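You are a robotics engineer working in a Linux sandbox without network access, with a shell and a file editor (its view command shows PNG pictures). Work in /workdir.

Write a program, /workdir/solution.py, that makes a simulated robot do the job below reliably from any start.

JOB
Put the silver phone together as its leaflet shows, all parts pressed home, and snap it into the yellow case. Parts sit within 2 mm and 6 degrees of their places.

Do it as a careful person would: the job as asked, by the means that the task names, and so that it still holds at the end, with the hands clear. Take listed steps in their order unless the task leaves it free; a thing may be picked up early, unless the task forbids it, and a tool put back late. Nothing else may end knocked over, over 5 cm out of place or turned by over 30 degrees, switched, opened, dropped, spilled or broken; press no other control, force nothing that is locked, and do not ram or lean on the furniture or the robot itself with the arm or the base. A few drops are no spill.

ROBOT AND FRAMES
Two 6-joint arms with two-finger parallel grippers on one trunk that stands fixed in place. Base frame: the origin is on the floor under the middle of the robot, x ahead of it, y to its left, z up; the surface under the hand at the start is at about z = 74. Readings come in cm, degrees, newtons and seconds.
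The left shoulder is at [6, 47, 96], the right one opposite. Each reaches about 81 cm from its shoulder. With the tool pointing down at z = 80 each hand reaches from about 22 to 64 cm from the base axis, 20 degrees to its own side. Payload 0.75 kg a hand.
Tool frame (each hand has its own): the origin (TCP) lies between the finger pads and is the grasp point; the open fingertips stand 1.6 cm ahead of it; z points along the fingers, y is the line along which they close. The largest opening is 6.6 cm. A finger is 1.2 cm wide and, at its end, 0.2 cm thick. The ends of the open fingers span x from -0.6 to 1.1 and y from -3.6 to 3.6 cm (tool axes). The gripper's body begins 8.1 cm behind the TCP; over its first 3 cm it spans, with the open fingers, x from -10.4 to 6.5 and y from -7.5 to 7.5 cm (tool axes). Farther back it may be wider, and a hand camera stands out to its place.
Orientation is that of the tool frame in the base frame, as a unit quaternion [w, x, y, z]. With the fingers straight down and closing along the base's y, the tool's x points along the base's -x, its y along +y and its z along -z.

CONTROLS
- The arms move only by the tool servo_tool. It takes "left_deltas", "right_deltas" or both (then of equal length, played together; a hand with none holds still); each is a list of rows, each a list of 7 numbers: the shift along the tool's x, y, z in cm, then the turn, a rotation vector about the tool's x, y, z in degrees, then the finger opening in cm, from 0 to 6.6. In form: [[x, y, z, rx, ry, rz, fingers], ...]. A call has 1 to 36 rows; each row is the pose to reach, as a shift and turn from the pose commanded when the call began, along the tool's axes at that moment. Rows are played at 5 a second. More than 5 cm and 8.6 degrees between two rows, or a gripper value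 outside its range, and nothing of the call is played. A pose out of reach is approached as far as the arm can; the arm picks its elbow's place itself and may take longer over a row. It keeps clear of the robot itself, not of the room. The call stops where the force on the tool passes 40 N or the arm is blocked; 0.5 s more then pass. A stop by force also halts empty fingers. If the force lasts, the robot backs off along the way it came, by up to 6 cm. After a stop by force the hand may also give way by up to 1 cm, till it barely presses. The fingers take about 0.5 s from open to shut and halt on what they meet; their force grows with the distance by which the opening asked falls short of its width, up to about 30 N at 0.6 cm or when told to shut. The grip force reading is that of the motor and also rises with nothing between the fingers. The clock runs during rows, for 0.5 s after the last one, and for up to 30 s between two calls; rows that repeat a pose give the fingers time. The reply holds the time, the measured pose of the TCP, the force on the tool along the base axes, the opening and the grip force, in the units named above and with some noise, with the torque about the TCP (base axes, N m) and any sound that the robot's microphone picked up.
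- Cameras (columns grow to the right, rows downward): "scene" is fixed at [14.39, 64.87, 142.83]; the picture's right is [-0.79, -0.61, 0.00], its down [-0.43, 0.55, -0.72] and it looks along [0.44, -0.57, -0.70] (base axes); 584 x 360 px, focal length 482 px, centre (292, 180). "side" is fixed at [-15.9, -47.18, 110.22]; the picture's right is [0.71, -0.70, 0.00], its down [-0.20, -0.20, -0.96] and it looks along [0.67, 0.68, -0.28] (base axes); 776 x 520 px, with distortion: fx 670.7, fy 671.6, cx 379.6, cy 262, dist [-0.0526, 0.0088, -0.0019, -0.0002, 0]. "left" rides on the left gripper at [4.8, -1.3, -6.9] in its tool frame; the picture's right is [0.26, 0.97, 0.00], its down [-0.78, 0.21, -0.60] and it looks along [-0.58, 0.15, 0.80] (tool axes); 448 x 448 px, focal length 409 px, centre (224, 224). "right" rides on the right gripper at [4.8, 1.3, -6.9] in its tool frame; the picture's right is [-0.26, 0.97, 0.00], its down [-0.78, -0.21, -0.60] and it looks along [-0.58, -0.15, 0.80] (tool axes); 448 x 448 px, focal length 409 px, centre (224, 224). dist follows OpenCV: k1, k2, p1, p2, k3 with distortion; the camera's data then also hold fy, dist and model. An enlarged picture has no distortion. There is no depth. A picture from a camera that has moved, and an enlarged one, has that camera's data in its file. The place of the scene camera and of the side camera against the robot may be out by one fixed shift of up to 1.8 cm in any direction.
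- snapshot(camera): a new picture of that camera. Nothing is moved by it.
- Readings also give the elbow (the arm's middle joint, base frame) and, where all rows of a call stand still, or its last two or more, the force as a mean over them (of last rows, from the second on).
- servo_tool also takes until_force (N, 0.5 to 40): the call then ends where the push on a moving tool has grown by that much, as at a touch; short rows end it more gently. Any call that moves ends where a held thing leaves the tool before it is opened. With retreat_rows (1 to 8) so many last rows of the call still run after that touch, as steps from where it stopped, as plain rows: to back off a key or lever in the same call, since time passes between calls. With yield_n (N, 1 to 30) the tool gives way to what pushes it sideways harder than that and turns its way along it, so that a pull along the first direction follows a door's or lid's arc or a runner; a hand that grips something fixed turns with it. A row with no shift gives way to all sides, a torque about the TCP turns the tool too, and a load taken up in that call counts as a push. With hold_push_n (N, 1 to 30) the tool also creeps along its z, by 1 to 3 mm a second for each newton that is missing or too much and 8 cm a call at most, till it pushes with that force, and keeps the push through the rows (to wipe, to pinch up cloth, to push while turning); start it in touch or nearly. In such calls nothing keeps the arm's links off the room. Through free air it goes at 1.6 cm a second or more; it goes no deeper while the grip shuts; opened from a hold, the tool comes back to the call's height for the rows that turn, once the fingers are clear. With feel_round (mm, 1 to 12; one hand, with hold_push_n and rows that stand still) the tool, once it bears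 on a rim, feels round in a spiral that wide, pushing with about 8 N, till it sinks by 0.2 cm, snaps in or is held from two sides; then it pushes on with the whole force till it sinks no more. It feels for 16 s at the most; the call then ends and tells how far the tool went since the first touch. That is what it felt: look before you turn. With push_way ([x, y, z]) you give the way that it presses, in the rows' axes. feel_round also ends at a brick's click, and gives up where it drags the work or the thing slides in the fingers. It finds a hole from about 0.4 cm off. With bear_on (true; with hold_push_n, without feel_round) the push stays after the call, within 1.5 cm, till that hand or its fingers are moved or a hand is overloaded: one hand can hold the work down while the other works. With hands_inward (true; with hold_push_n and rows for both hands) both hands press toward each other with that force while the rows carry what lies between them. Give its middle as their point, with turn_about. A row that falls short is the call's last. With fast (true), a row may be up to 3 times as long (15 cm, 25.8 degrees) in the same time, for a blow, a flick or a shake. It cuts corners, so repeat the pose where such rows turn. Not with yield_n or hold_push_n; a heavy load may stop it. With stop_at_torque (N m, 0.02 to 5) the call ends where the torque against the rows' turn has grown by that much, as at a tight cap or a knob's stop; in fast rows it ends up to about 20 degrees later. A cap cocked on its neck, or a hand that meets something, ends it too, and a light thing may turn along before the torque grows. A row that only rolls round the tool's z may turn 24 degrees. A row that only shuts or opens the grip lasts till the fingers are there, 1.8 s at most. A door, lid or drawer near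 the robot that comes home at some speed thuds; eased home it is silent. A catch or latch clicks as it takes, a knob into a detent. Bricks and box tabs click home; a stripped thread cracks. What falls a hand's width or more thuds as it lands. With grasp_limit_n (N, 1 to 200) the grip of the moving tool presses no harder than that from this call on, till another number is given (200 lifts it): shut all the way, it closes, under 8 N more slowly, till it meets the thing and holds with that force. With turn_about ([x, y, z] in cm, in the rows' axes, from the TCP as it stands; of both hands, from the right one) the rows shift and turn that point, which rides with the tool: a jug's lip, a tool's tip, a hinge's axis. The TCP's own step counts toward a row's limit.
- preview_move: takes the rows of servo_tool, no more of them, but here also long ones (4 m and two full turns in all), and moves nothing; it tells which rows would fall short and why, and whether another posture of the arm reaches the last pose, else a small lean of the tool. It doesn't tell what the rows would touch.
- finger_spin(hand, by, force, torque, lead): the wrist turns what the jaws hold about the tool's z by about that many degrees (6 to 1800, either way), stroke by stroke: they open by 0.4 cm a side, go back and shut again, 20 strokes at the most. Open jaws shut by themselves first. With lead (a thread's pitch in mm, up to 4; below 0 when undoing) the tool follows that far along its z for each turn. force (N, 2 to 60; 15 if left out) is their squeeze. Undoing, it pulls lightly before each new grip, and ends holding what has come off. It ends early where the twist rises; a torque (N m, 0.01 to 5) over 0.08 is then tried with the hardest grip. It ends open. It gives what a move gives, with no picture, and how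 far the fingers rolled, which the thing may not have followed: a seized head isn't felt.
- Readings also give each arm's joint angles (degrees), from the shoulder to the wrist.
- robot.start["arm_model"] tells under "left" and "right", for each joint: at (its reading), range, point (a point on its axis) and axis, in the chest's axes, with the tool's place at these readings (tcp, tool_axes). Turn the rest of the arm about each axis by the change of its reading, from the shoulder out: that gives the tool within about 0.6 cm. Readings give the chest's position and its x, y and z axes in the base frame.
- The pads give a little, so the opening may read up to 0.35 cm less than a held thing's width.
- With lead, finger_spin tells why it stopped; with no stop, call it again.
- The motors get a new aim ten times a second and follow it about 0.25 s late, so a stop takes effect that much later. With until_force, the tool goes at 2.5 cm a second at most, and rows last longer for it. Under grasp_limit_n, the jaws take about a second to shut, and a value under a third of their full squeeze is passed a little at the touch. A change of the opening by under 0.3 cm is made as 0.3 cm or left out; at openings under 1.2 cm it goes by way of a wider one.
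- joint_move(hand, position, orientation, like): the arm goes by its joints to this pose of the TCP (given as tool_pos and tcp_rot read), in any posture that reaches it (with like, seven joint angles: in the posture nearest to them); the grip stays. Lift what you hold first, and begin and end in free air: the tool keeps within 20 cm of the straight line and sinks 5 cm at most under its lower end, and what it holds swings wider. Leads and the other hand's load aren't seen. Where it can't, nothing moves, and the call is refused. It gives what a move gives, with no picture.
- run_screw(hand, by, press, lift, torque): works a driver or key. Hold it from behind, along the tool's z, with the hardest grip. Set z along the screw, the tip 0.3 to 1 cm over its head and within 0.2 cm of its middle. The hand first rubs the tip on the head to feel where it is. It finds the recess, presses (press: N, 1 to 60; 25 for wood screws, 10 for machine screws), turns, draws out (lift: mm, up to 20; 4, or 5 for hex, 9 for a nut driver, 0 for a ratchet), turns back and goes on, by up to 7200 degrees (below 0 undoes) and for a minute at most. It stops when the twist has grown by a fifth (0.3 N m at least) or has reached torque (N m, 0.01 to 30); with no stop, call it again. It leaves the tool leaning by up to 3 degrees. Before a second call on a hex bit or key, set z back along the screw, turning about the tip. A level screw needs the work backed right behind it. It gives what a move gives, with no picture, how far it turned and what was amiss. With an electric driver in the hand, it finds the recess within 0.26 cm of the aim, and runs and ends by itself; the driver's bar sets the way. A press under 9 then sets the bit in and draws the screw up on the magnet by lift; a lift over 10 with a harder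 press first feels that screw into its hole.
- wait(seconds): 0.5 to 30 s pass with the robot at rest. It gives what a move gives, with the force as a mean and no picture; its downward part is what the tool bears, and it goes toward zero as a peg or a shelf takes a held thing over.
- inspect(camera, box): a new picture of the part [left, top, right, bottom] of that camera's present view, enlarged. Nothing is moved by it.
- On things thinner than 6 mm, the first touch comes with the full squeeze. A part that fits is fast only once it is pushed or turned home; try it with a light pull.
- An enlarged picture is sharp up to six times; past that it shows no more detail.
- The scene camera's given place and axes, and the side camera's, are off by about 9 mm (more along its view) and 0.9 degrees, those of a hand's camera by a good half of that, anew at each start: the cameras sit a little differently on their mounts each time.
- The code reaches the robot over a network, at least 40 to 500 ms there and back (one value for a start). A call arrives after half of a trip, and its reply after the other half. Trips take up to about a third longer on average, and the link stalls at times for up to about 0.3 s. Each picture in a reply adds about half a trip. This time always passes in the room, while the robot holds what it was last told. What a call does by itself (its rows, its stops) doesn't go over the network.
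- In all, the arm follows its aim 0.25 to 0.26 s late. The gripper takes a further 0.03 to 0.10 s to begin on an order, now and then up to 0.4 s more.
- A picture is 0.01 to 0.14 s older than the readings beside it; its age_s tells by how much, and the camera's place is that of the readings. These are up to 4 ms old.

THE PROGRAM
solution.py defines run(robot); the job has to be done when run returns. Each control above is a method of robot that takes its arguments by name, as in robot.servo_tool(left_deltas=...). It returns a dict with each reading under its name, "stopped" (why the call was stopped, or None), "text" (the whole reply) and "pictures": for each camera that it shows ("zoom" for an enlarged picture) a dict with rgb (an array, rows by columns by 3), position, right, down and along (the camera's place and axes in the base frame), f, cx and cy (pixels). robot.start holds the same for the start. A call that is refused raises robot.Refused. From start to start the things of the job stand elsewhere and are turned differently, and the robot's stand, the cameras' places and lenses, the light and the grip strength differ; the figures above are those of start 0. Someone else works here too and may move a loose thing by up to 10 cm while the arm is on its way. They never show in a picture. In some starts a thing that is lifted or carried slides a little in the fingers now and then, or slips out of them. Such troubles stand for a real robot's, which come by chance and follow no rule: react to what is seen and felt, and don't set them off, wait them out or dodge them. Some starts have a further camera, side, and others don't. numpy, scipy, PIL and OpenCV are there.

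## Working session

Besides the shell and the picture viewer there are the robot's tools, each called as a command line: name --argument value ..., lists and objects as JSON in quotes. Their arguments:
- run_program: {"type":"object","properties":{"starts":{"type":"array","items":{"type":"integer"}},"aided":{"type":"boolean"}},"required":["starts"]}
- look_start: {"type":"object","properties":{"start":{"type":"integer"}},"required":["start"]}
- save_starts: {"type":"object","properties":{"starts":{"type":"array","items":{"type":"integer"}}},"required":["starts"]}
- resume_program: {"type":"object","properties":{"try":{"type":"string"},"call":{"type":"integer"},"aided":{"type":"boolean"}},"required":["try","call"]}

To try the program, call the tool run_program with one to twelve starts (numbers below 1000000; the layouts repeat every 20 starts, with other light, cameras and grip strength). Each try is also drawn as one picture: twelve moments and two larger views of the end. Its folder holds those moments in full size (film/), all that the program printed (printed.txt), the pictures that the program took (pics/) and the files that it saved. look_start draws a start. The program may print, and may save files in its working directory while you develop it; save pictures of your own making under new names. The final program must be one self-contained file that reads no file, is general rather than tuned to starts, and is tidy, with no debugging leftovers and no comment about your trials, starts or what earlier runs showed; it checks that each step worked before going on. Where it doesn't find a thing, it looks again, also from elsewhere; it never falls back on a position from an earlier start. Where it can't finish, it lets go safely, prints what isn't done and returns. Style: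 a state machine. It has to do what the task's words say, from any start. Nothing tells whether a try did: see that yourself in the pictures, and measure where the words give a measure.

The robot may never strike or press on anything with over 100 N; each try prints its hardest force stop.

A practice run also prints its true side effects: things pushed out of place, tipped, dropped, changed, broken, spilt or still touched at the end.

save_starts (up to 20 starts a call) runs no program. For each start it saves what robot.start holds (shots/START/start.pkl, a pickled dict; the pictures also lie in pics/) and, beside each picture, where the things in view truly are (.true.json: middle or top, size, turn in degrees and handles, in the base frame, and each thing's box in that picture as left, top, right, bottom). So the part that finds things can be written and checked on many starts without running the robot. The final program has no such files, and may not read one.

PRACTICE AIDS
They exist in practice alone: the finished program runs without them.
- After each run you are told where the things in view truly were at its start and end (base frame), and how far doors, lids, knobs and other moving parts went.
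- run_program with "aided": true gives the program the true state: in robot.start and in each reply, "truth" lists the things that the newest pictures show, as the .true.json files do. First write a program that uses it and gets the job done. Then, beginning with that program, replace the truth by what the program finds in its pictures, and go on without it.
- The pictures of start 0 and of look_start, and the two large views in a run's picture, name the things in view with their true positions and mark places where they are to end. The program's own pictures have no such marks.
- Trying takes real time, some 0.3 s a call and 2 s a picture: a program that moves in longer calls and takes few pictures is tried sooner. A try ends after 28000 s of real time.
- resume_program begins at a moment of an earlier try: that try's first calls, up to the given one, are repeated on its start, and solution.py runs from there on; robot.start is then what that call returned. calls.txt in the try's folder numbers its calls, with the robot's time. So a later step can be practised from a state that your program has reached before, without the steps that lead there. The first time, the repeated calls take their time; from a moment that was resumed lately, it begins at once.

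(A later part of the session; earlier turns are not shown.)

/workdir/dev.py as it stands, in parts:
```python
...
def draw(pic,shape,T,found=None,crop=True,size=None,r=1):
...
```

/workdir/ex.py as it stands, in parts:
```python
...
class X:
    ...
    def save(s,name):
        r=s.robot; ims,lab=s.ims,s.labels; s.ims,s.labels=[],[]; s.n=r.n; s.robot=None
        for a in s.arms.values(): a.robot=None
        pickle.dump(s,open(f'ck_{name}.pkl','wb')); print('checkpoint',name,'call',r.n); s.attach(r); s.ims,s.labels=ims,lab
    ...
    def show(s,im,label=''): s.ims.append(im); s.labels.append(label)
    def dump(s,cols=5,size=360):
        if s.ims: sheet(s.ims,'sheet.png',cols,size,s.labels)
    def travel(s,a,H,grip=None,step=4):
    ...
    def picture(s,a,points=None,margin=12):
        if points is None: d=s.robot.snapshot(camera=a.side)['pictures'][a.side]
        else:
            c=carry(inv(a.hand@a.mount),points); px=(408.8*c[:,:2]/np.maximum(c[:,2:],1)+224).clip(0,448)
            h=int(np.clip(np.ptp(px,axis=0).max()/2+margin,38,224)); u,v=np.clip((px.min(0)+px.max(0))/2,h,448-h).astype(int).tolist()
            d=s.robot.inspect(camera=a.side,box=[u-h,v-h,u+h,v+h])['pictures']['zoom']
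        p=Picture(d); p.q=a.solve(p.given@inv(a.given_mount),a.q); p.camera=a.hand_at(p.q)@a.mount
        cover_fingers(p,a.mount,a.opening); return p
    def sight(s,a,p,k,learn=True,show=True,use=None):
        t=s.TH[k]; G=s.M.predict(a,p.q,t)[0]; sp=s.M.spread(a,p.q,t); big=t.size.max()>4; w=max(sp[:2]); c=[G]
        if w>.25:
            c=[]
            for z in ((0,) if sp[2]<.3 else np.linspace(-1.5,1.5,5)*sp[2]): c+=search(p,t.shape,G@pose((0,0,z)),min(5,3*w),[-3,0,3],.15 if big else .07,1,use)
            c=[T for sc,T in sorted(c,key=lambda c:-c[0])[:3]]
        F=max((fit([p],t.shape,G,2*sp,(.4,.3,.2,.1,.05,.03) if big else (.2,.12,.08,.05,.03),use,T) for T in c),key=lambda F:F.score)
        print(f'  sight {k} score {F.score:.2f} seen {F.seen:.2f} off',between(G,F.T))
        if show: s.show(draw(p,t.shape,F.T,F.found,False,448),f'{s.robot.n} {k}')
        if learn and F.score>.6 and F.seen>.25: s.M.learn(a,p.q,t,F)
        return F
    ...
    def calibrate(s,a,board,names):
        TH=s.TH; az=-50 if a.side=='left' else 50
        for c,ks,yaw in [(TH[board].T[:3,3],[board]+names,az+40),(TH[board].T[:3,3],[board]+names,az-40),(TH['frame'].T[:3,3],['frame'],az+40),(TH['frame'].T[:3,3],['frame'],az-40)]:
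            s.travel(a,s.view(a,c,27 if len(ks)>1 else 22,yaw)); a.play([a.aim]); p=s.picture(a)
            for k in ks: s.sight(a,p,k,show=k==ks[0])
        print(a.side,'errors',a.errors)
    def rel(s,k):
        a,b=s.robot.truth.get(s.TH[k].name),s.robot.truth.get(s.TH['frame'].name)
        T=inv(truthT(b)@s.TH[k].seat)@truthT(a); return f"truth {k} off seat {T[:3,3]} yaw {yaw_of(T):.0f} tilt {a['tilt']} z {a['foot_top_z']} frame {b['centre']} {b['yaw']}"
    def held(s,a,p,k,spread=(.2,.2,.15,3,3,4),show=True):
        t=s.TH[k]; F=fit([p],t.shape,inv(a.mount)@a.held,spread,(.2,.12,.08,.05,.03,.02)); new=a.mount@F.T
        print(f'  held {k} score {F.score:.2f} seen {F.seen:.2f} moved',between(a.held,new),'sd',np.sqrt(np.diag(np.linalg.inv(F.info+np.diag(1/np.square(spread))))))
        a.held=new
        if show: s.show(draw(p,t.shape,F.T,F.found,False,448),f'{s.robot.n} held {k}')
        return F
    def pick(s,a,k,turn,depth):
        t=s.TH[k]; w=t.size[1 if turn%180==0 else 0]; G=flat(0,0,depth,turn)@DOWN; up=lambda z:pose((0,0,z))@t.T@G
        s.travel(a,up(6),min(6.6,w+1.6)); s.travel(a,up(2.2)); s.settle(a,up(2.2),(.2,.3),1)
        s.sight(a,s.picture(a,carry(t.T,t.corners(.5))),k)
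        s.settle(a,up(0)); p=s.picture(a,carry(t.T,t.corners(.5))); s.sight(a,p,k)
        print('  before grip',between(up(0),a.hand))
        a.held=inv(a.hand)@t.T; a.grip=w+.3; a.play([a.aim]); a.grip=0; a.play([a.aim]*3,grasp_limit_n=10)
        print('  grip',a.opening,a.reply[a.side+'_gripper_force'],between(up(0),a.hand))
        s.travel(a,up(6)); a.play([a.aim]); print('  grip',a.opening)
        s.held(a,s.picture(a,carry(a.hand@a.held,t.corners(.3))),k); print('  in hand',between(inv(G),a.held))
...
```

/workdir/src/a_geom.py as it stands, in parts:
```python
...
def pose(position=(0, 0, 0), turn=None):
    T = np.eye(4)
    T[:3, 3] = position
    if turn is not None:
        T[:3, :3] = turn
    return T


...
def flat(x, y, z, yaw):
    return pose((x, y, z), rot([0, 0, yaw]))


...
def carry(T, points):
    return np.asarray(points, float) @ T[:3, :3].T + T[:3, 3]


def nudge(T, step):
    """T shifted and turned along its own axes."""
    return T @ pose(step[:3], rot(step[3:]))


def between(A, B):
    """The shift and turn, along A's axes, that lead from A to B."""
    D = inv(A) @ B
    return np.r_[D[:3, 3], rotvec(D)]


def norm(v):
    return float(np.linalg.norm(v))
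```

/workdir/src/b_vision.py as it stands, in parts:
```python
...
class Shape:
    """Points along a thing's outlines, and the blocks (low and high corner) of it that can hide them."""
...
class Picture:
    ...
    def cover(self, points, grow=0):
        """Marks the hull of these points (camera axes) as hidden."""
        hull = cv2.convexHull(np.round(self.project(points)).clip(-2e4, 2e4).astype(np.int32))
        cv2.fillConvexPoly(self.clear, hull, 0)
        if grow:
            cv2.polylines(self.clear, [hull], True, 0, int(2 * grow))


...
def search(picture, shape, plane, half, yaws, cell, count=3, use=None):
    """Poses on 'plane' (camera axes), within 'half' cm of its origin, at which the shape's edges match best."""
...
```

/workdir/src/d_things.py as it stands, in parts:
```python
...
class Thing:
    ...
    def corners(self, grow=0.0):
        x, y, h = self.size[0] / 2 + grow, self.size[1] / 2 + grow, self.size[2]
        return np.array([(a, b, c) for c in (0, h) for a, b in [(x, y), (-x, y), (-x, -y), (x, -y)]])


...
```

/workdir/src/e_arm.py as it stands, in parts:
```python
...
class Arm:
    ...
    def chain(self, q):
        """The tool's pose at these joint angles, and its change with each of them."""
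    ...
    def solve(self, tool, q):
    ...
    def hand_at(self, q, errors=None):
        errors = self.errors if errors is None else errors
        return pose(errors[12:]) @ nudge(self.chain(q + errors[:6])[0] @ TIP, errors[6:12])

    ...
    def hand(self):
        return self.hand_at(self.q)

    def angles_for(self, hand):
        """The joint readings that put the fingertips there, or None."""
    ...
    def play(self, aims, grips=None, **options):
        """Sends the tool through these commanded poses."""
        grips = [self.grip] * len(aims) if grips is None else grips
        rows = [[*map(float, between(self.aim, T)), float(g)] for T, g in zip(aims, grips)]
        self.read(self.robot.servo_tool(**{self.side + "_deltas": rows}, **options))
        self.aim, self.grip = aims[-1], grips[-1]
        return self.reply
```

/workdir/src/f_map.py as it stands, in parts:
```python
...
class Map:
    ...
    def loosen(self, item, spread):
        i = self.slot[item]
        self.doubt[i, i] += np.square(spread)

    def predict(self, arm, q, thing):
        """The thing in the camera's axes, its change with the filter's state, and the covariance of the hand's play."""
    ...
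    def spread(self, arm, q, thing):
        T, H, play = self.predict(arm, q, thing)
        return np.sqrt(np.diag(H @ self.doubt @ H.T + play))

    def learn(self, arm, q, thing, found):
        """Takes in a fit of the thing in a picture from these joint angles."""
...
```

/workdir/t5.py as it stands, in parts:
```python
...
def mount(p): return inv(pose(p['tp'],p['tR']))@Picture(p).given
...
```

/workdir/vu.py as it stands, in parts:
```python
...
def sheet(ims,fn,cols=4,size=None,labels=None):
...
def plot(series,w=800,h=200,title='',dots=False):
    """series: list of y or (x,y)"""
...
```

View /workdir/v/a.png

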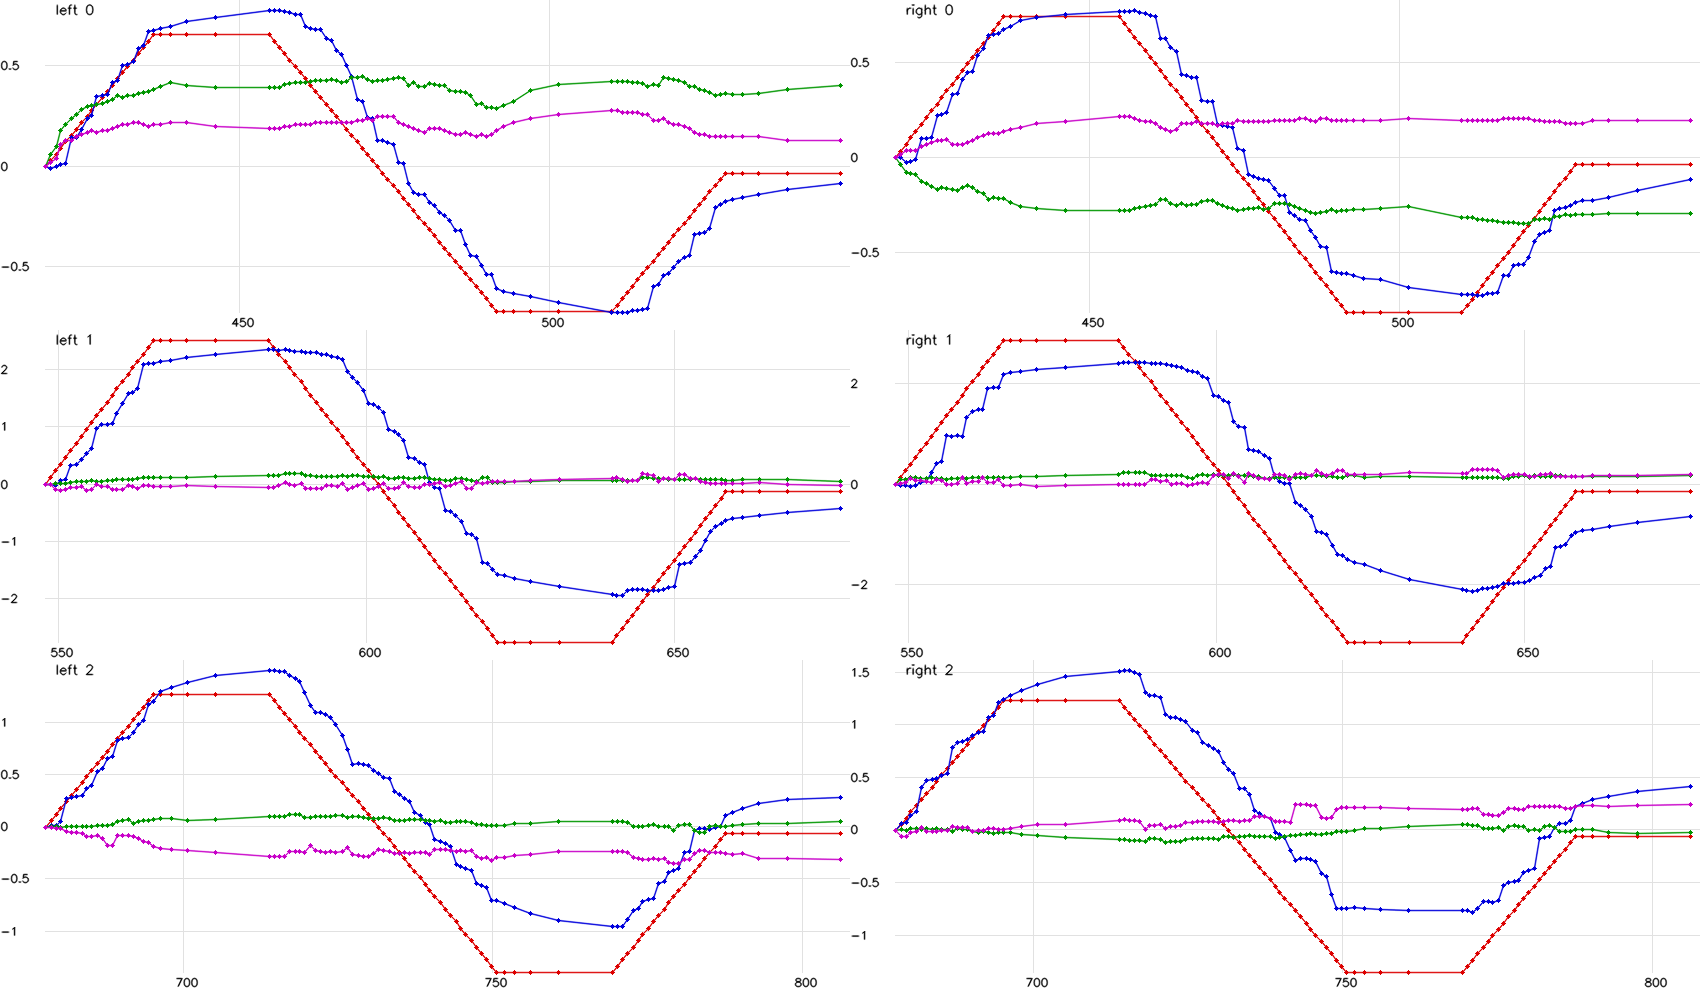

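```bash
cd /workdir && cat >> ex.py <<'EOF'
KIN=np.array([.1,.7,.2,.1,.1,.1]); JUMP=np.array([.2,.45,.35,.6,.6,.45]); TAU=np.array([7,22,7,10,10,10.]); HOLD=np.array([.14,.8,.3,.2,.2,.2])
def glide(s,a,H,grip=None,step=4):
    q=a.angles_for(H); q0=a.q; way=np.sign(q-q0)*(np.abs(q-q0)>JUMP); sag=a.sag
    a.sag=sag+way*KIN; s.travel(a,H,grip,step)
    lag=a.solve(a.aim,a.q)-a.q; moved=np.abs(a.q-q0)>JUMP
    a.sag=np.where(moved,lag-np.sign(a.q-q0)*KIN,sag); a.play([a.chain(a.q+a.sag)[0]]) if 0 else None
def creep(s,a,H,tol=(.015,.03),tries=40,log=None,rows=2,ki=.08,kp=.55):
    goal=a.angles_for(H); good=0
    for k in range(tries):
        q0=a.q; t0=a.reply['clock']; e=goal-q0; slide=np.abs(e)>JUMP
        e[3:]*=slide[3:]; miss=H[:3,3]-a.hand_at(q0+np.r_[0,0,0,e[3:]])[:3,3]; J=a.chain(q0+a.errors[:6])[1]
        e[:3]=np.linalg.solve(J[:3,:3]+np.radians(np.cross(J[3:,:3].T,1.6*H[:3,2])).T,miss); slide=np.abs(e)>JUMP
        if log is not None: log.append((t0,a.hand[:3,3]-H[:3,3],e.copy(),a.sag.copy(),goal-q0))
        good=(good+1)*(norm(miss[:2])<tol[0] and abs(miss[2])<tol[1] and not slide.any())
        if good>=2: break
        load=np.where(slide,e+np.sign(e)*KIN,np.clip(kp*TAU*e,-HOLD,HOLD))
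        a.play([a.chain(q0+a.sag+load)[0]]*rows); dt=a.reply['clock']-t0; d=a.q-q0
        slipped=np.abs(d)>np.array([.08,.15,.15,.2,.2,.2])
        a.sag=a.sag+np.where(slipped,.6*(load-d-np.sign(d)*KIN),np.where(slide,.3*np.sign(e)*KIN+.03*np.sign(e),np.clip(ki*TAU*e*min(dt,2),-.15*HOLD,.15*HOLD)))
    return k
X.glide=glide; X.creep=creep
EOF
cat > solution.py <<'EOF'
import sys; sys.path.insert(0,'/workdir')
from ex import *
def run(robot):
    x=X(robot); L=[]; rng=np.random.default_rng(1)
    try:
      for side,sg in (('left',1),('right',-1)):
        a=x.arms[side]; b=x.arms['left' if sg<0 else 'right']; x.travel(b,pose((30,-35*sg,95))@DOWN)
        for k in range(4):
            H=flat(rng.uniform(28,42),sg*rng.uniform(2,28),80,rng.uniform(-60,60)-50*sg)@DOWN
            x.glide(a,pose((0,0,5))@H); x.glide(a,pose((0,0,1.5))@H); log=[]
            e1=a.hand[:3,3]-H[:3,3]-[0,0,1.5]
            x.glide(a,pose((0,0,.3))@H); e2=a.hand[:3,3]-H[:3,3]-[0,0,.3]
            n=x.creep(a,H,log=log); L.append(log); print(side,e1,e2,n,log[-1][1])
    finally: pickle.dump(L,open('out.pkl','wb'))
EOF
cat > t19.py <<'EOF'
import pickle,sys,glob,numpy as np
from vu import *
ims=[]
for f in sorted(glob.glob(f'runs/{sys.argv[1]}_*/out.pkl')):
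    for log in pickle.load(open(f,'rb')):
        t=np.array([e[0] for e in log]); t-=t[0]; E=np.array([e[2] for e in log]); S=np.array([e[3] for e in log]); S-=S[-1]
        ims.append(np.vstack([plot([(t,E[:,j].clip(-.5,.5)) for j in range(3)],440,150,f[-15:-8]),plot([(t,S[:,j]) for j in range(3)],440,110)]))
sheet(ims,'v/a.png',4)
EOF
```

```text
(no output)
```

run_program --starts '[12,14]' --aided true

```text
start 12: the program ran to its end; ended at 383 s after 308 calls; force stops 0; side effects: none; picture: runs/013_start12/film.png
truly, at the start (base frame, cm): yellow phone case middle [44.7, 6.7, 74.4], turned -85.0 degrees; earpiece speaker middle [31.2, 35.9, 75.5], turned -21.0 degrees; square loudspeaker middle [32.3, -12.4, 75.5], turned -120.0 degrees; vibration motor middle [30.6, -17.6, 75.5], turned -28.0 degrees; silver phone frame middle [32.8, 7.4, 74.3], turned -91.0 degrees; green logic board middle [34.9, 23.3, 75.4], turned -111.0 degrees; steel shield lid middle [38.2, 27.9, 75.4], turned -97.0 degrees; camera module middle [39.6, 32.7, 75.5], turned -120.0 degrees; blue charging board middle [34.0, -7.1, 75.5], turned -100.0 degrees; slim red battery middle [24.4, 14.8, 74.2], turned -143.0 degrees; black touch screen middle [40.4, -15.0, 75.4], turned -111.0 degrees; square parts board middle [33.1, 29.3, 74.6], turned -111.0 degrees; square parts board middle [37.1, -13.9, 74.6], turned -108.0 degrees; smartphone leaflet middle [67.4, 17.1, 87.3], turned -74.0 degrees; green plug middle [42.2, 57.1, 74.5], turned -90.0 degrees; long parts board middle [49.3, -48.8, 74.6], turned -90.0 degrees
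truly, at the end (base frame, cm): yellow phone case middle [44.7, 6.7, 74.4], turned -85.0 degrees; earpiece speaker middle [31.2, 35.9, 75.5], turned -21.0 degrees; square loudspeaker middle [32.3, -12.4, 75.5], turned -120.0 degrees; vibration motor middle [30.6, -17.6, 75.5], turned -28.0 degrees; silver phone frame middle [32.8, 7.4, 74.3], turned -91.0 degrees; green logic board middle [34.9, 23.3, 75.4], turned -111.0 degrees; steel shield lid middle [38.2, 27.9, 75.4], turned -97.0 degrees; camera module middle [39.6, 32.7, 75.5], turned -120.0 degrees; blue charging board middle [34.0, -7.1, 75.5], turned -100.0 degrees; slim red battery middle [24.4, 14.8, 74.2], turned -143.0 degrees; black touch screen middle [40.4, -15.0, 75.4], turned -111.0 degrees; square parts board middle [37.1, -13.9, 74.6], turned -108.0 degrees; square parts board middle [33.1, 29.3, 74.6], turned -111.0 degrees; green plug middle [42.2, 57.1, 74.5], turned -90.0 degrees; green lead middle [30.9, 60.5, 74.2]; green plug middle [42.2, 63.9, 74.5], turned -90.0 degrees
left [-0.05 -0.02  0.11] [-0.01 -0.06  0.14] 21 [-0.01  0.01 -0.  ]
left [ 0.01 -0.05  0.18] [ 0.12 -0.21  0.05] 39 [ 0.15 -0.04  0.14]
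left [-0.03 -0.09  0.92] [ 0.06 -0.08  0.08] 38 [-0.    0.    0.01]
left [-0.03 -0.05  0.44] [-0.08  0.01 -0.06] 39 [ 0.02  0.01 -0.05]
right [0.25 0.37 0.35] [-0.07  0.13 -0.03] 39 [ 0.04 -0.01 -0.05]
right [0.02 0.15 0.24] [ 0.04 -0.04 -0.09] 36 [-0.   -0.01  0.02]
right [-0.08  0.06  0.69] [-0.08  0.09 -0.04] 39 [-0.05  0.01  0.01]
right [-0.15 -0.07  0.62] [-0.07  0.1   0.11] 27 [-0.    0.    0.01]

start 14: the program ran to its end; ended at 427 s after 311 calls; force stops 0; side effects: none; picture: runs/013_start14/film.png
truly, at the start (base frame, cm): yellow phone case middle [57.2, 0.0, 74.4], turned 117.0 degrees; earpiece speaker middle [41.0, 25.5, 75.5], turned 3.0 degrees; square loudspeaker middle [38.3, -21.7, 75.5], turned -83.0 degrees; vibration motor middle [40.1, -26.9, 75.5], turned 9.0 degrees; silver phone frame middle [40.3, 0.9, 74.3], turned -92.0 degrees; green logic board middle [49.7, 15.5, 75.4], turned -87.0 degrees; steel shield lid middle [50.7, 21.1, 75.4], turned -73.0 degrees; camera module middle [50.0, 26.1, 75.5], turned -96.0 degrees; blue charging board middle [36.5, -16.5, 75.5], turned -63.0 degrees; slim red battery middle [35.3, 12.4, 74.5], turned 84.0 degrees; black touch screen middle [46.3, -19.0, 75.4], turned -74.0 degrees; square parts board middle [43.0, -20.1, 74.6], turned -71.0 degrees; square parts board middle [45.6, 20.3, 74.6], turned -87.0 degrees
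truly, at the end (base frame, cm): yellow phone case middle [57.2, 0.0, 74.4], turned 117.0 degrees; earpiece speaker middle [41.0, 25.5, 75.5], turned 3.0 degrees; square loudspeaker middle [38.3, -21.7, 75.5], turned -83.0 degrees; vibration motor middle [40.1, -26.9, 75.5], turned 9.0 degrees; silver phone frame middle [40.3, 0.9, 74.3], turned -92.0 degrees; green logic board middle [49.7, 15.5, 75.4], turned -87.0 degrees; steel shield lid middle [50.7, 21.1, 75.4], turned -73.0 degrees; camera module middle [50.0, 26.1, 75.5], turned -96.0 degrees; blue charging board middle [36.5, -16.5, 75.5], turned -63.0 degrees; slim red battery middle [35.3, 12.4, 74.5], turned 84.0 degrees; black touch screen middle [46.3, -19.0, 75.4], turned -74.0 degrees; square parts board middle [43.0, -20.1, 74.6], turned -71.0 degrees; green lead middle [40.9, 50.5, 74.2]; square parts board middle [45.6, 20.3, 74.6], turned -87.0 degrees; green plug middle [52.2, 47.1, 74.5], turned -90.0 degrees; green plug middle [52.2, 53.9, 74.5], turned -90.0 degrees
left [-0.14  0.17 -0.54] [-0.11  0.12 -0.06] 39 [ 0. -0.  0.]
left [ 0.37 -0.18  0.2 ] [0.17 0.07 0.44] 39 [ 0.15 -0.2   0.1 ]
left [ 0.13 -0.04  0.81] [ 0.09 -0.06  0.09] 39 [ 0.01 -0.06  0.14]
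left [-0.14 -0.1   0.26] [-0.11 -0.16 -0.03] 39 [-0.03 -0.07  0.01]
right [0.23 0.43 0.18] [0.48 0.57 0.16] 39 [-0.01 -0.03  0.01]
right [0.18 0.3  0.33] [ 0.02  0.03 -0.03] 39 [-0.04 -0.06 -0.05]
right [-0.03  0.17  0.78] [ 0.14 -0.05  0.01] 20 [0.   0.01 0.  ]
right [-0.    0.03  0.44] [-0.02  0.06  0.02] 26 [-0.    0.01  0.01]
```

```bash
cd /workdir && python t19.py 013
```

```text
(no output)
```

View /workdir/v/a.png

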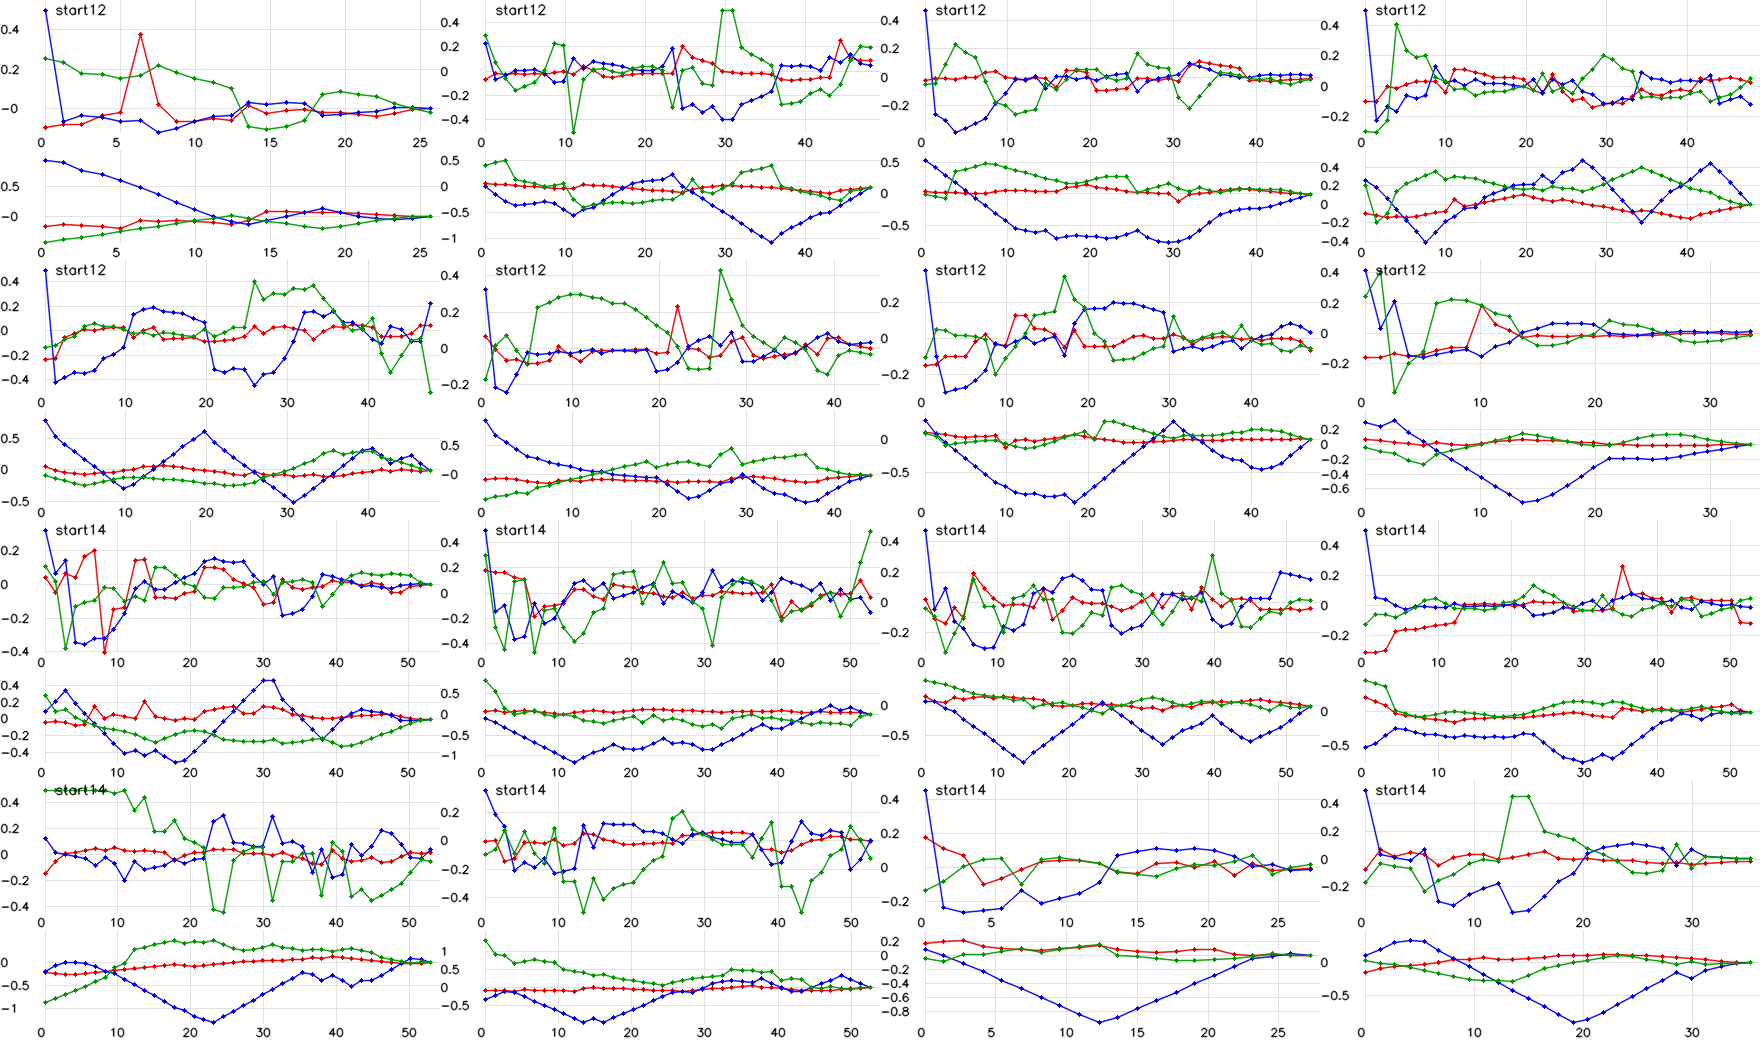

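```bash
cd /workdir
cat >> ex.py <<'EOF'
def creep(s,a,H,tol=(.03,.04),tries=30,log=None,rows=3,say=True):
    wrist=(a.q+a.sag)[3:]; hold=np.array([.1,.5,.2]); tau=TAU[:3]
    for k in range(tries):
        q0=a.q; t0=a.reply['clock']; miss=H[:3,3]-a.hand[:3,3]; J=a.chain(q0+a.errors[:6])[1]
        e=np.linalg.solve(J[:3,:3]+np.radians(np.cross(J[3:,:3].T,1.6*H[:3,2])).T,miss)
        if log is not None: log.append((t0,-miss,e.copy(),a.sag.copy(),q0,a.solve(a.aim,q0)))
        if norm(miss[:2])<tol[0] and abs(miss[2])<tol[1]: break
        load=np.clip((1+tau/3)*e,-hold,hold)
        a.play([a.chain(np.r_[q0[:3]+a.sag[:3]+load,wrist])[0]]*rows); dt=a.reply['clock']-t0; d=(a.q-q0)[:3]
        a.sag[:3]+=.25*np.clip(load-d*(tau/dt+.5),-hold,hold)
    a.play([a.chain(np.r_[(a.q+a.sag)[:3],wrist])[0]])
    if say: print('  creep',k,a.hand[:3,3]-H[:3,3],between(H,a.hand)[3:])
    return k
X.creep=creep
def close(s,a,p,k,shape=None,learn=True,show=True,half=.6):
    t=s.TH[k]; shape=shape or t.shape; G=s.M.predict(a,p.q,t)[0]; sp=np.maximum(2*s.M.spread(a,p.q,t),[.3,.3,.15,.2,.2,1]); c=[]
    for z in (-.2,0,.2): c+=search(p,shape,G@pose((0,0,z)),half,[-1.5,0,1.5],.05,1)
    F=max((fit([p],shape,G,sp,(.12,.08,.05,.03,.02),None,T) for T in [G]+[T for _,T in c]),key=lambda F:F.score)
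    print(f'  close {k} score {F.score:.2f} seen {F.seen:.2f} off',between(G,F.T))
    if show: s.show(draw(p,shape,F.T,F.found,False,448),f'{s.robot.n} {k}')
    if learn and F.score>.6: s.M.loosen(t,[.1,.1,0,0,0,.3]); s.M.learn(a,p.q,t,F)
    return a.hand_at(p.q)@a.mount@F.T
X.close=close
def pick(s,a,k,turn,depth,force=10):
    t=s.TH[k]; w=t.size[1 if turn%180==0 else 0]; G=flat(0,0,depth,turn)@DOWN; T=t.T; up=lambda z:pose((0,0,z))@T@G
    s.glide(a,up(6),min(6.6,w+1.6)); s.glide(a,up(1.5)); a.play([a.aim])
    T=s.close(a,s.picture(a,carry(t.T,t.corners(.5))),k,show=False)
    s.glide(a,up(.15)); s.creep(a,up(0),(.12,.04)); T=s.close(a,s.picture(a,carry(t.T,t.corners(.5))),k)
    print('  before grip',between(up(0),a.hand))
    a.held=inv(a.hand)@T; a.grip=w+.4; a.play([a.aim]); a.grip=0; a.play([a.aim]*3,grasp_limit_n=force)
    print('  grip',a.opening,a.reply[a.side+'_gripper_force'],between(up(0),a.hand))
    s.glide(a,up(6)); a.play([a.aim]); print('  grip',a.opening)
    s.held(a,s.picture(a,carry(a.hand@a.held,t.corners(.3))),k); print('  in hand',between(inv(G),a.held))
X.pick=pick
def phone(s,done):
    fr=s.TH['frame']; O=[o for o in fr.outlines if o.tag not in done]; B=list(fr.blocks)
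    for k in done:
        t=s.TH[k]; d=t.seat[:3,3]
        O+=[replace(o,corners=o.corners+d[:2],z=o.z+d[2],foot=None if o.foot is None else o.foot+d[2]) for o in t.outlines[1:] if o.tag not in done]
    return Shape(O,.12,B)
X.phone=phone
def seatlook(s,a,k,done,show=True):
    TH=s.TH; p=s.picture(a,carry(TH['frame'].T@TH[k].seat,TH[k].corners(1.5)))
    s.held(a,p,k,(.1,.1,.1,2,2,2),False); im=draw(p,TH[k].shape,inv(a.mount)@a.held,None,False,448); p.cover(carry(inv(a.mount)@a.held,TH[k].corners()),3)
    p2=p; T=s.close(a,p,'frame',s.phone(done),show=show)@TH[k].seat
    print('  part-vs-seat',between(T,a.hand_at(p.q)@a.held)); return T
X.seatlook=seatlook
def check(s,a,k,done):
    TH=s.TH; t=TH[k]; p=s.picture(a,carry(TH['frame'].T@t.seat,t.corners(1.5))); T=s.close(a,p,'frame',s.phone(done+[k]),show=False)
    G=inv(a.hand_at(p.q)@a.mount)@T@t.seat
    F=max((fit([p],t.shape,G,[.2,.2,.2,5,5,5],(.15,.1,.05,.03,.02),None,nudge(G,np.r_[0,0,z,0,0,0])) for z in (0,.12,.25)),key=lambda F:F.score)
    s.show(draw(p,t.shape,F.T,F.found,False,448),f'{s.robot.n} check'); print(f'  check {k} {F.score:.2f}',between(G,F.T),s.rel(k)); return T
X.check=check
EOF
cat > solution.py <<'EOF'
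import sys; sys.path.insert(0,'/workdir')
from ex import *
def run(robot):
    x=X(robot)
    try:
        a=x.arms['left']; b=x.arms['right']; TH=x.TH; k='logic'
        x.travel(b,pose((30,-35,95))@DOWN)
        x.calibrate(a,'lb',['logic','camera','earpiece','shield']); x.ims=[]; x.labels=[]; x.save('cal')
        x.pick(a,k,90,-.05); x.save('picked')
        S=TH['frame'].T@TH[k].seat; seat=lambda z:pose((0,0,z))@S@inv(a.held)
        x.glide(a,seat(6)); x.glide(a,seat(1.5)); a.play([a.aim]); S=x.seatlook(a,k,[])
        x.glide(a,seat(.6)); x.creep(a,seat(.45)); S=x.seatlook(a,k,[]); x.save('hover')
        x.creep(a,seat(.35)); S=x.seatlook(a,k,[])
        a.grip=a.opening+.8; a.play([a.aim]*2); x.glide(a,seat(1.5)); a.grip=5; a.play([a.aim]*2)
        x.check(a,k,[]); x.save('dropped')
    finally: x.dump(4,448)
EOF
```

```text
(no output)
```

run_program --starts '[12]' --aided true

```text
start 12: the program ran to its end; ended at 111 s after 82 calls; force stops 0; side effects: none; picture: runs/014_start12/film.png
truly, at the start (base frame, cm): yellow phone case middle [44.7, 6.7, 74.4], turned -85.0 degrees; earpiece speaker middle [31.2, 35.9, 75.5], turned -21.0 degrees; square loudspeaker middle [32.3, -12.4, 75.5], turned -120.0 degrees; vibration motor middle [30.6, -17.6, 75.5], turned -28.0 degrees; silver phone frame middle [32.8, 7.4, 74.3], turned -91.0 degrees; green logic board middle [34.9, 23.3, 75.4], turned -111.0 degrees; steel shield lid middle [38.2, 27.9, 75.4], turned -97.0 degrees; camera module middle [39.6, 32.7, 75.5], turned -120.0 degrees; blue charging board middle [34.0, -7.1, 75.5], turned -100.0 degrees; slim red battery middle [24.4, 14.8, 74.2], turned -143.0 degrees; black touch screen middle [40.4, -15.0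, 75.4], turned -111.0 degrees; square parts board middle [33.1, 29.3, 74.6], turned -111.0 degrees; square parts board middle [37.1, -13.9, 74.6], turned -108.0 degrees; smartphone leaflet middle [67.4, 17.1, 87.3], turned -74.0 degrees; green plug middle [42.2, 57.1, 74.5], turned -90.0 degrees; long parts board middle [49.3, -48.8, 74.6], turned -90.0 degrees
truly, at the end (base frame, cm): yellow phone case middle [44.7, 6.7, 74.4], turned -85.0 degrees; earpiece speaker middle [31.2, 35.9, 75.5], turned -21.0 degrees; square loudspeaker middle [32.3, -12.4, 75.5], turned -120.0 degrees; vibration motor middle [30.6, -17.6, 75.5], turned -28.0 degrees; silver phone frame middle [32.9, 7.5, 74.3], turned -92.0 degrees; green logic board middle [33.0, 10.4, 74.4], turned -92.0 degrees; steel shield lid middle [38.2, 27.9, 75.4], turned -97.0 degrees; camera module middle [39.6, 32.7, 75.5], turned -120.0 degrees; blue charging board middle [34.0, -7.1, 75.5], turned -100.0 degrees; slim red battery middle [24.4, 14.8, 74.2], turned -143.0 degrees; black touch screen middle [40.4, -15.0, 75.4], turned -111.0 degrees; square parts board middle [33.1, 29.3, 74.6], turned -111.0 degrees; square parts board middle [37.1, -13.9, 74.6], turned -108.0 degrees; blue silicone pad middle [37.0, -48.8, 75.4], turned -88.0 degrees; open red phone middle [45.2, -48.8, 75.6], turned -93.0 degrees; long parts board middle [49.3, -48.8, 74.6], turned -90.0 degrees
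90 seen 1.00 off [ 0.33 -0.62  0.03 -0.09 -0.03 -0.05]
  sight earpiece score 1.00 seen 1.00 off [-0.45 -0.11 -0.18  0.07  0.04  0.34]
  sight shield score 0.85 seen 1.00 off [ 0.08 -0.5   0.1   0.31 -0.07  1.16]
  sight lb score 1.00 seen 0.90 off [-0.34 -0.13 -0.13  0.14  0.5   0.03]
  sight logic score 0.76 seen 1.00 off [-0.1  -0.07  0.07 -0.23 -0.3  -0.21]
  sight camera score 0.71 seen 0.51 off [-0.01 -0.06  0.03  0.02 -0.04  0.53]
  sight earpiece score 1.00 seen 1.00 off [-0.   -0.06 -0.09  0.01 -0.1   0.02]
  sight shield score 0.85 seen 0.92 off [-0.12 -0.08  0.15  0.15 -0.27  0.67]
  sight frame score 0.97 seen 0.98 off [ 0.07 -0.44  0.09 -0.1  -0.06  0.1 ]
  sight frame score 0.97 seen 1.00 off [ 0.02  0.05  0.05  0.56 -0.06  0.01]
left errors [-0.52  0.41 -0.03  0.31  3.81 -2.08 -0.07  0.04 -0.01  0.01 -0.06  0.1   0.61  0.01  0.07]
checkpoint cal call 13
  close logic score 0.94 seen 1.00 off [ 0.04 -0.05 -0.17  0.02  0.02 -0.13]
  creep 12 [ 0.02  0.02 -0.01] [ 0.05  0.31 -0.2 ]
  close logic score 0.92 seen 1.00 off [ 0.02  0.01 -0.08 -0.12  0.06 -0.02]
  before grip [ 0.01  0.05  0.01  0.11  0.19 -0.2 ]
  grip 2.15 9.0 [ 0.01  0.05  0.04  0.22  0.17 -0.54]
  grip 2.15
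  held logic score 0.81 seen 0.87 moved [-0.05 -0.03  0.02  0.17 -0.1   0.22] sd [0.   0.   0.01 0.11 0.21 0.04]
  in hand [-0.   -0.02  0.04  0.36  0.    0.02]
checkpoint picked call 37
  held logic score 0.82 seen 0.87 moved [ 0.   -0.01  0.02 -0.34  0.15  0.11] sd [0.   0.   0.01 0.12 0.21 0.04]
  close frame score 0.98 seen 0.22 off [-0.   -0.04 -0.05 -0.33  0.02 -0.  ]
  part-vs-seat [ 0.19  0.19  1.8   0.39 -0.14 -0.01]
  creep 29 [ 0.07  0.02 -0.01] [-0.38 -0.08 -0.33]
  held logic score 0.88 seen 0.86 moved [-0.    0.01  0.    0.36 -0.03 -0.05] sd [0.   0.   0.01 0.14 0.25 0.04]
  close frame score 0.94 seen 0.23 off [-0.02  0.01 -0.01 -0.22 -0.07 -0.05]
  part-vs-seat [0.02 0.06 0.43 0.42 0.61 0.23]
checkpoint hover call 74
  creep 2 [-0.02  0.13  0.03] [-0.79 -0.25 -0.45]
  held logic score 0.89 seen 0.86 moved [-0.    0.01 -0.02  0.4   0.42 -0.05] sd [0.   0.   0.01 0.13 0.24 0.04]
  close frame score 0.93 seen 0.23 off [-0.01 -0.02  0.01 -0.18 -0.08 -0.02]
  part-vs-seat [-0.13  0.09  0.37  0.93  1.35  0.72]
  close frame score 0.84 seen 0.52 off [-0.1   0.06  0.01 -0.08 -0.08 -0.21]
  check logic 0.96 [ 0.01 -0.01  0.15  0.17 -0.12 -0.55] truth logic off seat [-0.   -0.    0.09] yaw 0 tilt 0 z [74.2, 74.5] frame [32.9, 7.5, 74.3] -92.0
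checkpoint dropped call 82
```

View /workdir/runs/014_start12/sheet.png

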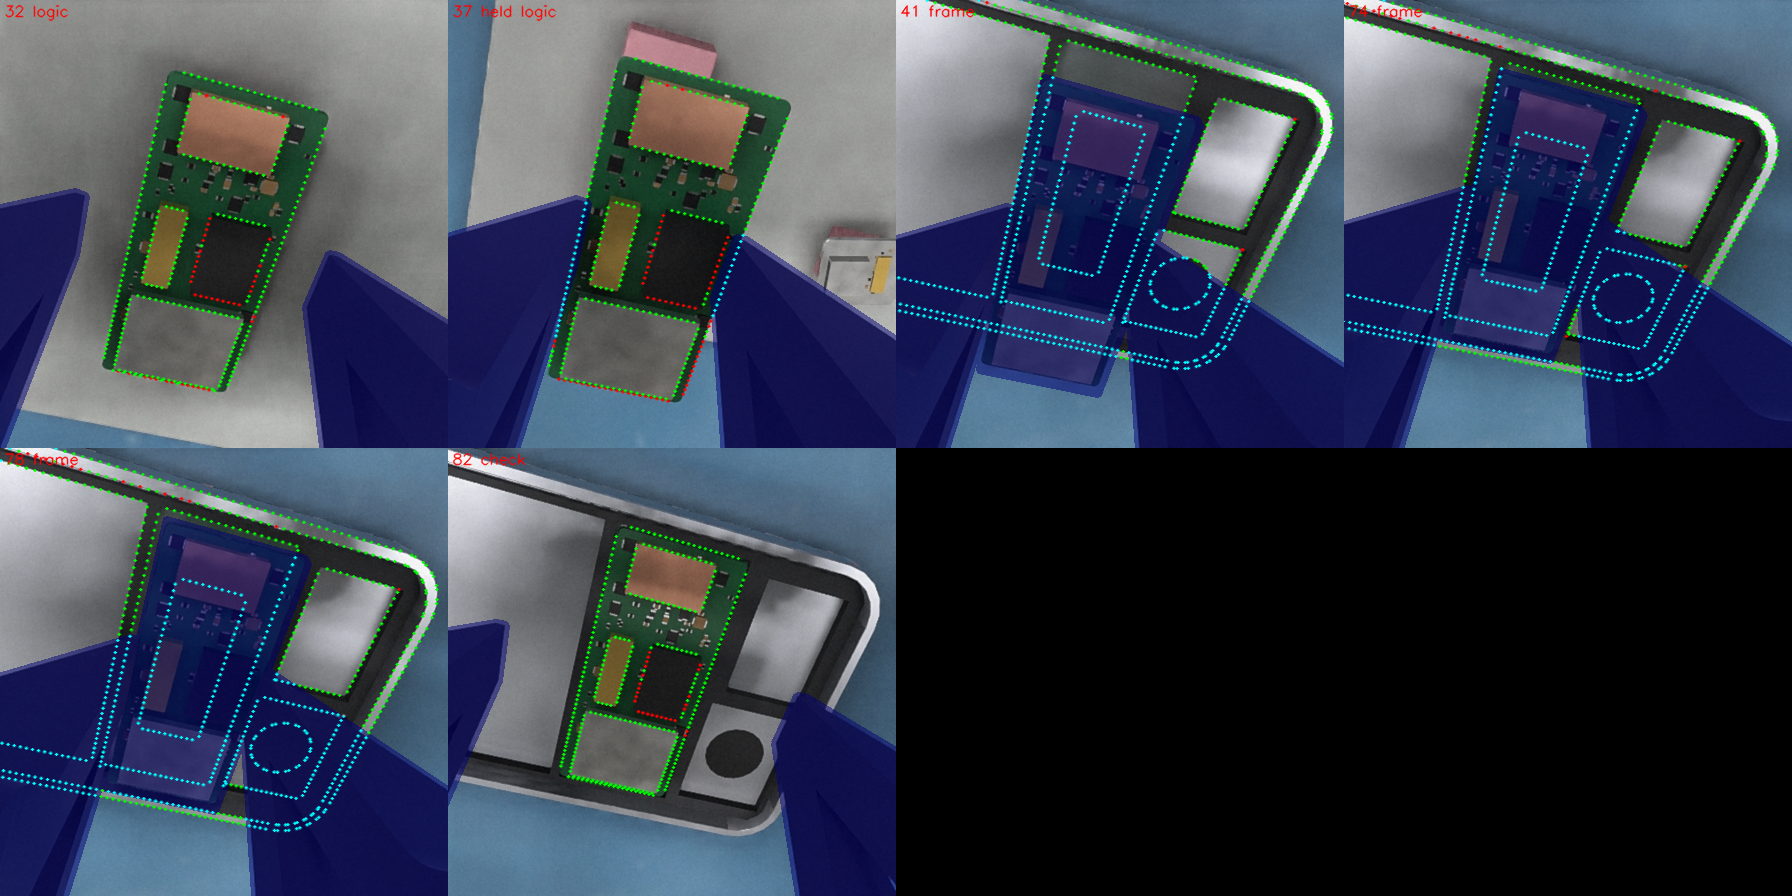

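```bash
cd /workdir && cat > solution.py <<'EOF'
import sys; sys.path.insert(0,'/workdir')
from ex import *
def run(robot):
    x=X.load('014_start12/ck_dropped.pkl',robot)
    try:
        a=x.arms['left']; TH=x.TH; k='logic'
        S=TH['frame'].T@TH[k].seat; G=S@flat(0,0,.29,90)@DOWN; at=lambda z:pose((0,0,z))@G
        a.grip=0; a.play([a.aim]*2); x.glide(a,at(.6)); x.creep(a,at(.4),(.1,.15))
        def say(tag): r=a.reply; print(tag,'%.1f'%r['clock'],a.hand[:3,3]-G[:3,3],between(G,a.hand)[3:],r['left_wrist_force'],r.get('left_mean force'))
        say('start')
        for F in (5,10,15,20,25):
            r=a.play([a.aim]*10,hold_push_n=F); say(F)
            if F==5: print(r['text'])
        x.glide(a,at(3)); say('up'); a.grip=5; a.play([a.aim]*2); say('up')
        x.check(a,k,[])
    finally: x.dump(4,448)
EOF
```

```text
(no output)
```

resume_program --try "014_start12" --call 82 --aided true

```text
start 12: the program ran to its end; ended at 167 s after 34 calls; force stops 0; side effects: none; picture: runs/015_start12/film.png
truly, at the start (base frame, cm): yellow phone case middle [44.7, 6.7, 74.4], turned -85.0 degrees; earpiece speaker middle [31.2, 35.9, 75.5], turned -21.0 degrees; square loudspeaker middle [32.3, -12.4, 75.5], turned -120.0 degrees; vibration motor middle [30.6, -17.6, 75.5], turned -28.0 degrees; silver phone frame middle [32.8, 7.4, 74.3], turned -91.0 degrees; green logic board middle [34.9, 23.3, 75.4], turned -111.0 degrees; steel shield lid middle [38.2, 27.9, 75.4], turned -97.0 degrees; camera module middle [39.6, 32.7, 75.5], turned -120.0 degrees; blue charging board middle [34.0, -7.1, 75.5], turned -100.0 degrees; slim red battery middle [24.4, 14.8, 74.2], turned -143.0 degrees; black touch screen middle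 [40.4, -15.0, 75.4], turned -111.0 degrees; square parts board middle [33.1, 29.3, 74.6], turned -111.0 degrees; square parts board middle [37.1, -13.9, 74.6], turned -108.0 degrees; smartphone leaflet middle [67.4, 17.1, 87.3], turned -74.0 degrees; green plug middle [42.2, 57.1, 74.5], turned -90.0 degrees; long parts board middle [49.3, -48.8, 74.6], turned -90.0 degrees
truly, at the end (base frame, cm): yellow phone case middle [44.7, 6.7, 74.4], turned -85.0 degrees; earpiece speaker middle [31.2, 35.9, 75.5], turned -21.0 degrees; square loudspeaker middle [32.3, -12.4, 75.5], turned -120.0 degrees; vibration motor middle [30.6, -17.6, 75.5], turned -28.0 degrees; silver phone frame middle [33.1, 7.1, 74.3], turned -92.0 degrees; green logic board middle [33.2, 10.0, 74.3], turned -92.0 degrees; steel shield lid middle [38.2, 27.9, 75.4], turned -97.0 degrees; camera module middle [39.6, 32.7, 75.5], turned -120.0 degrees; blue charging board middle [34.0, -7.1, 75.5], turned -100.0 degrees; slim red battery middle [24.4, 14.8, 74.2], turned -143.0 degrees; black touch screen middle [40.4, -15.0, 75.4], turned -111.0 degrees; square parts board middle [33.1, 29.3, 74.6], turned -111.0 degrees; square parts board middle [37.1, -13.9, 74.6], turned -108.0 degrees; blue silicone pad middle [37.0, -48.8, 75.4], turned -88.0 degrees; open red phone middle [45.2, -48.8, 75.6], turned -93.0 degrees; long parts board middle [49.3, -48.8, 74.6], turned -90.0 degrees
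  creep 23 [ 0.03 -0.07  0.09] [-0.27  0.26 -0.17]
start 150.0 [ 0.03 -0.07  0.49] [-0.27  0.26 -0.17] [-1.0, 2.0, 0.1] None
5 152.8 [ 0.07 -0.09  0.05] [-0.27  0.26 -0.17] [-5.2, 7.7, 6.5] [-5.0, 7.54, 7.01]
clock: 152.8
left_tool_pos: [32.9, 8.85, 76.22]
left_tcp_rot: [0.019, -0.005, 0.999, -0.026]
left_wrist_force: [-5.2, 7.7, 6.5]
left_mean force: [-5.0, 7.54, 7.01]
left_torque: [-0.03, -0.03, 0.0]
left_grip_width: 0.0
left_gripper_force: 0.0
left_joint angles: [54.8, 37.6, 0.0, 94.2, -0.1, 44.6, 55.3]
left_elbow: [19.31, 28.2, 116.1]
right_tool_pos: [30.2, -34.88, 96.84]
right_tcp_rot: [0.002, -0.001, 1.0, 0.005]
right_wrist_force: [-0.5, -0.6, 0.5]
right_mean force: [0.04, 0.16, 0.05]
right_torque: [-0.01, 0.02, 0.0]
right_grip_width: 6.6
right_gripper_force: 0.0
right_joint angles: [26.3, -14.0, 0.0, 122.9, 0.5, 70.7, 26.0]
right_elbow: [4.71, -47.6, 126.61]
left joints allow a turn about the tool's z of: [230.0, -120.0]
chest position: [-0.0, 0.01, 96.0]
chest axes: [[1.0, 0.0, 0.0001], [0.0, 1.0, -0.0001], [-0.0001, 0.0001, 1.0]]
10 155.7 [ 0.11 -0.15  0.05] [-0.15  0.27 -0.16] [-6.2, 9.3, 10.6] [-6.55, 9.62, 11.86]
15 158.5 [ 0.16 -0.24  0.01] [-0.04  0.15 -0.05] [-7.3, 9.3, 16.2] [-7.0, 10.2, 16.79]
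20 161.4 [ 0.23 -0.3  -0.01] [ 0.07  0.03 -0.05] [-9.4, 13.7, 20.8] [-8.53, 12.45, 21.35]
  [113] heard: snap
25 164.2 [ 0.26 -0.44 -0.1 ] [ 0.31  0.03 -0.05] [-11.4, 15.0, 26.2] [-10.28, 13.87, 25.6]
up 165.2 [ 0.15 -0.13 -0.02] [-0.5   0.28  0.06] [4.2, -6.2, -4.1] None
up 166.7 [-0.02  0.11 -0.12] [-0.84  0.51 -0.06] [5.5, -8.5, -3.9] [5.07, -7.02, -3.84]
  close frame score 0.97 seen 0.50 off [ 0.37  0.24  0.03 -0.13 -0.12 -0.35]
  check logic 0.91 [-0.01  0.05 -0.07  1.06  0.34 -0.03] truth logic off seat [-0.   -0.   -0.01] yaw 0 tilt 0 z [74.1, 74.4] frame [33.1, 7.1, 74.3] -92.0
```

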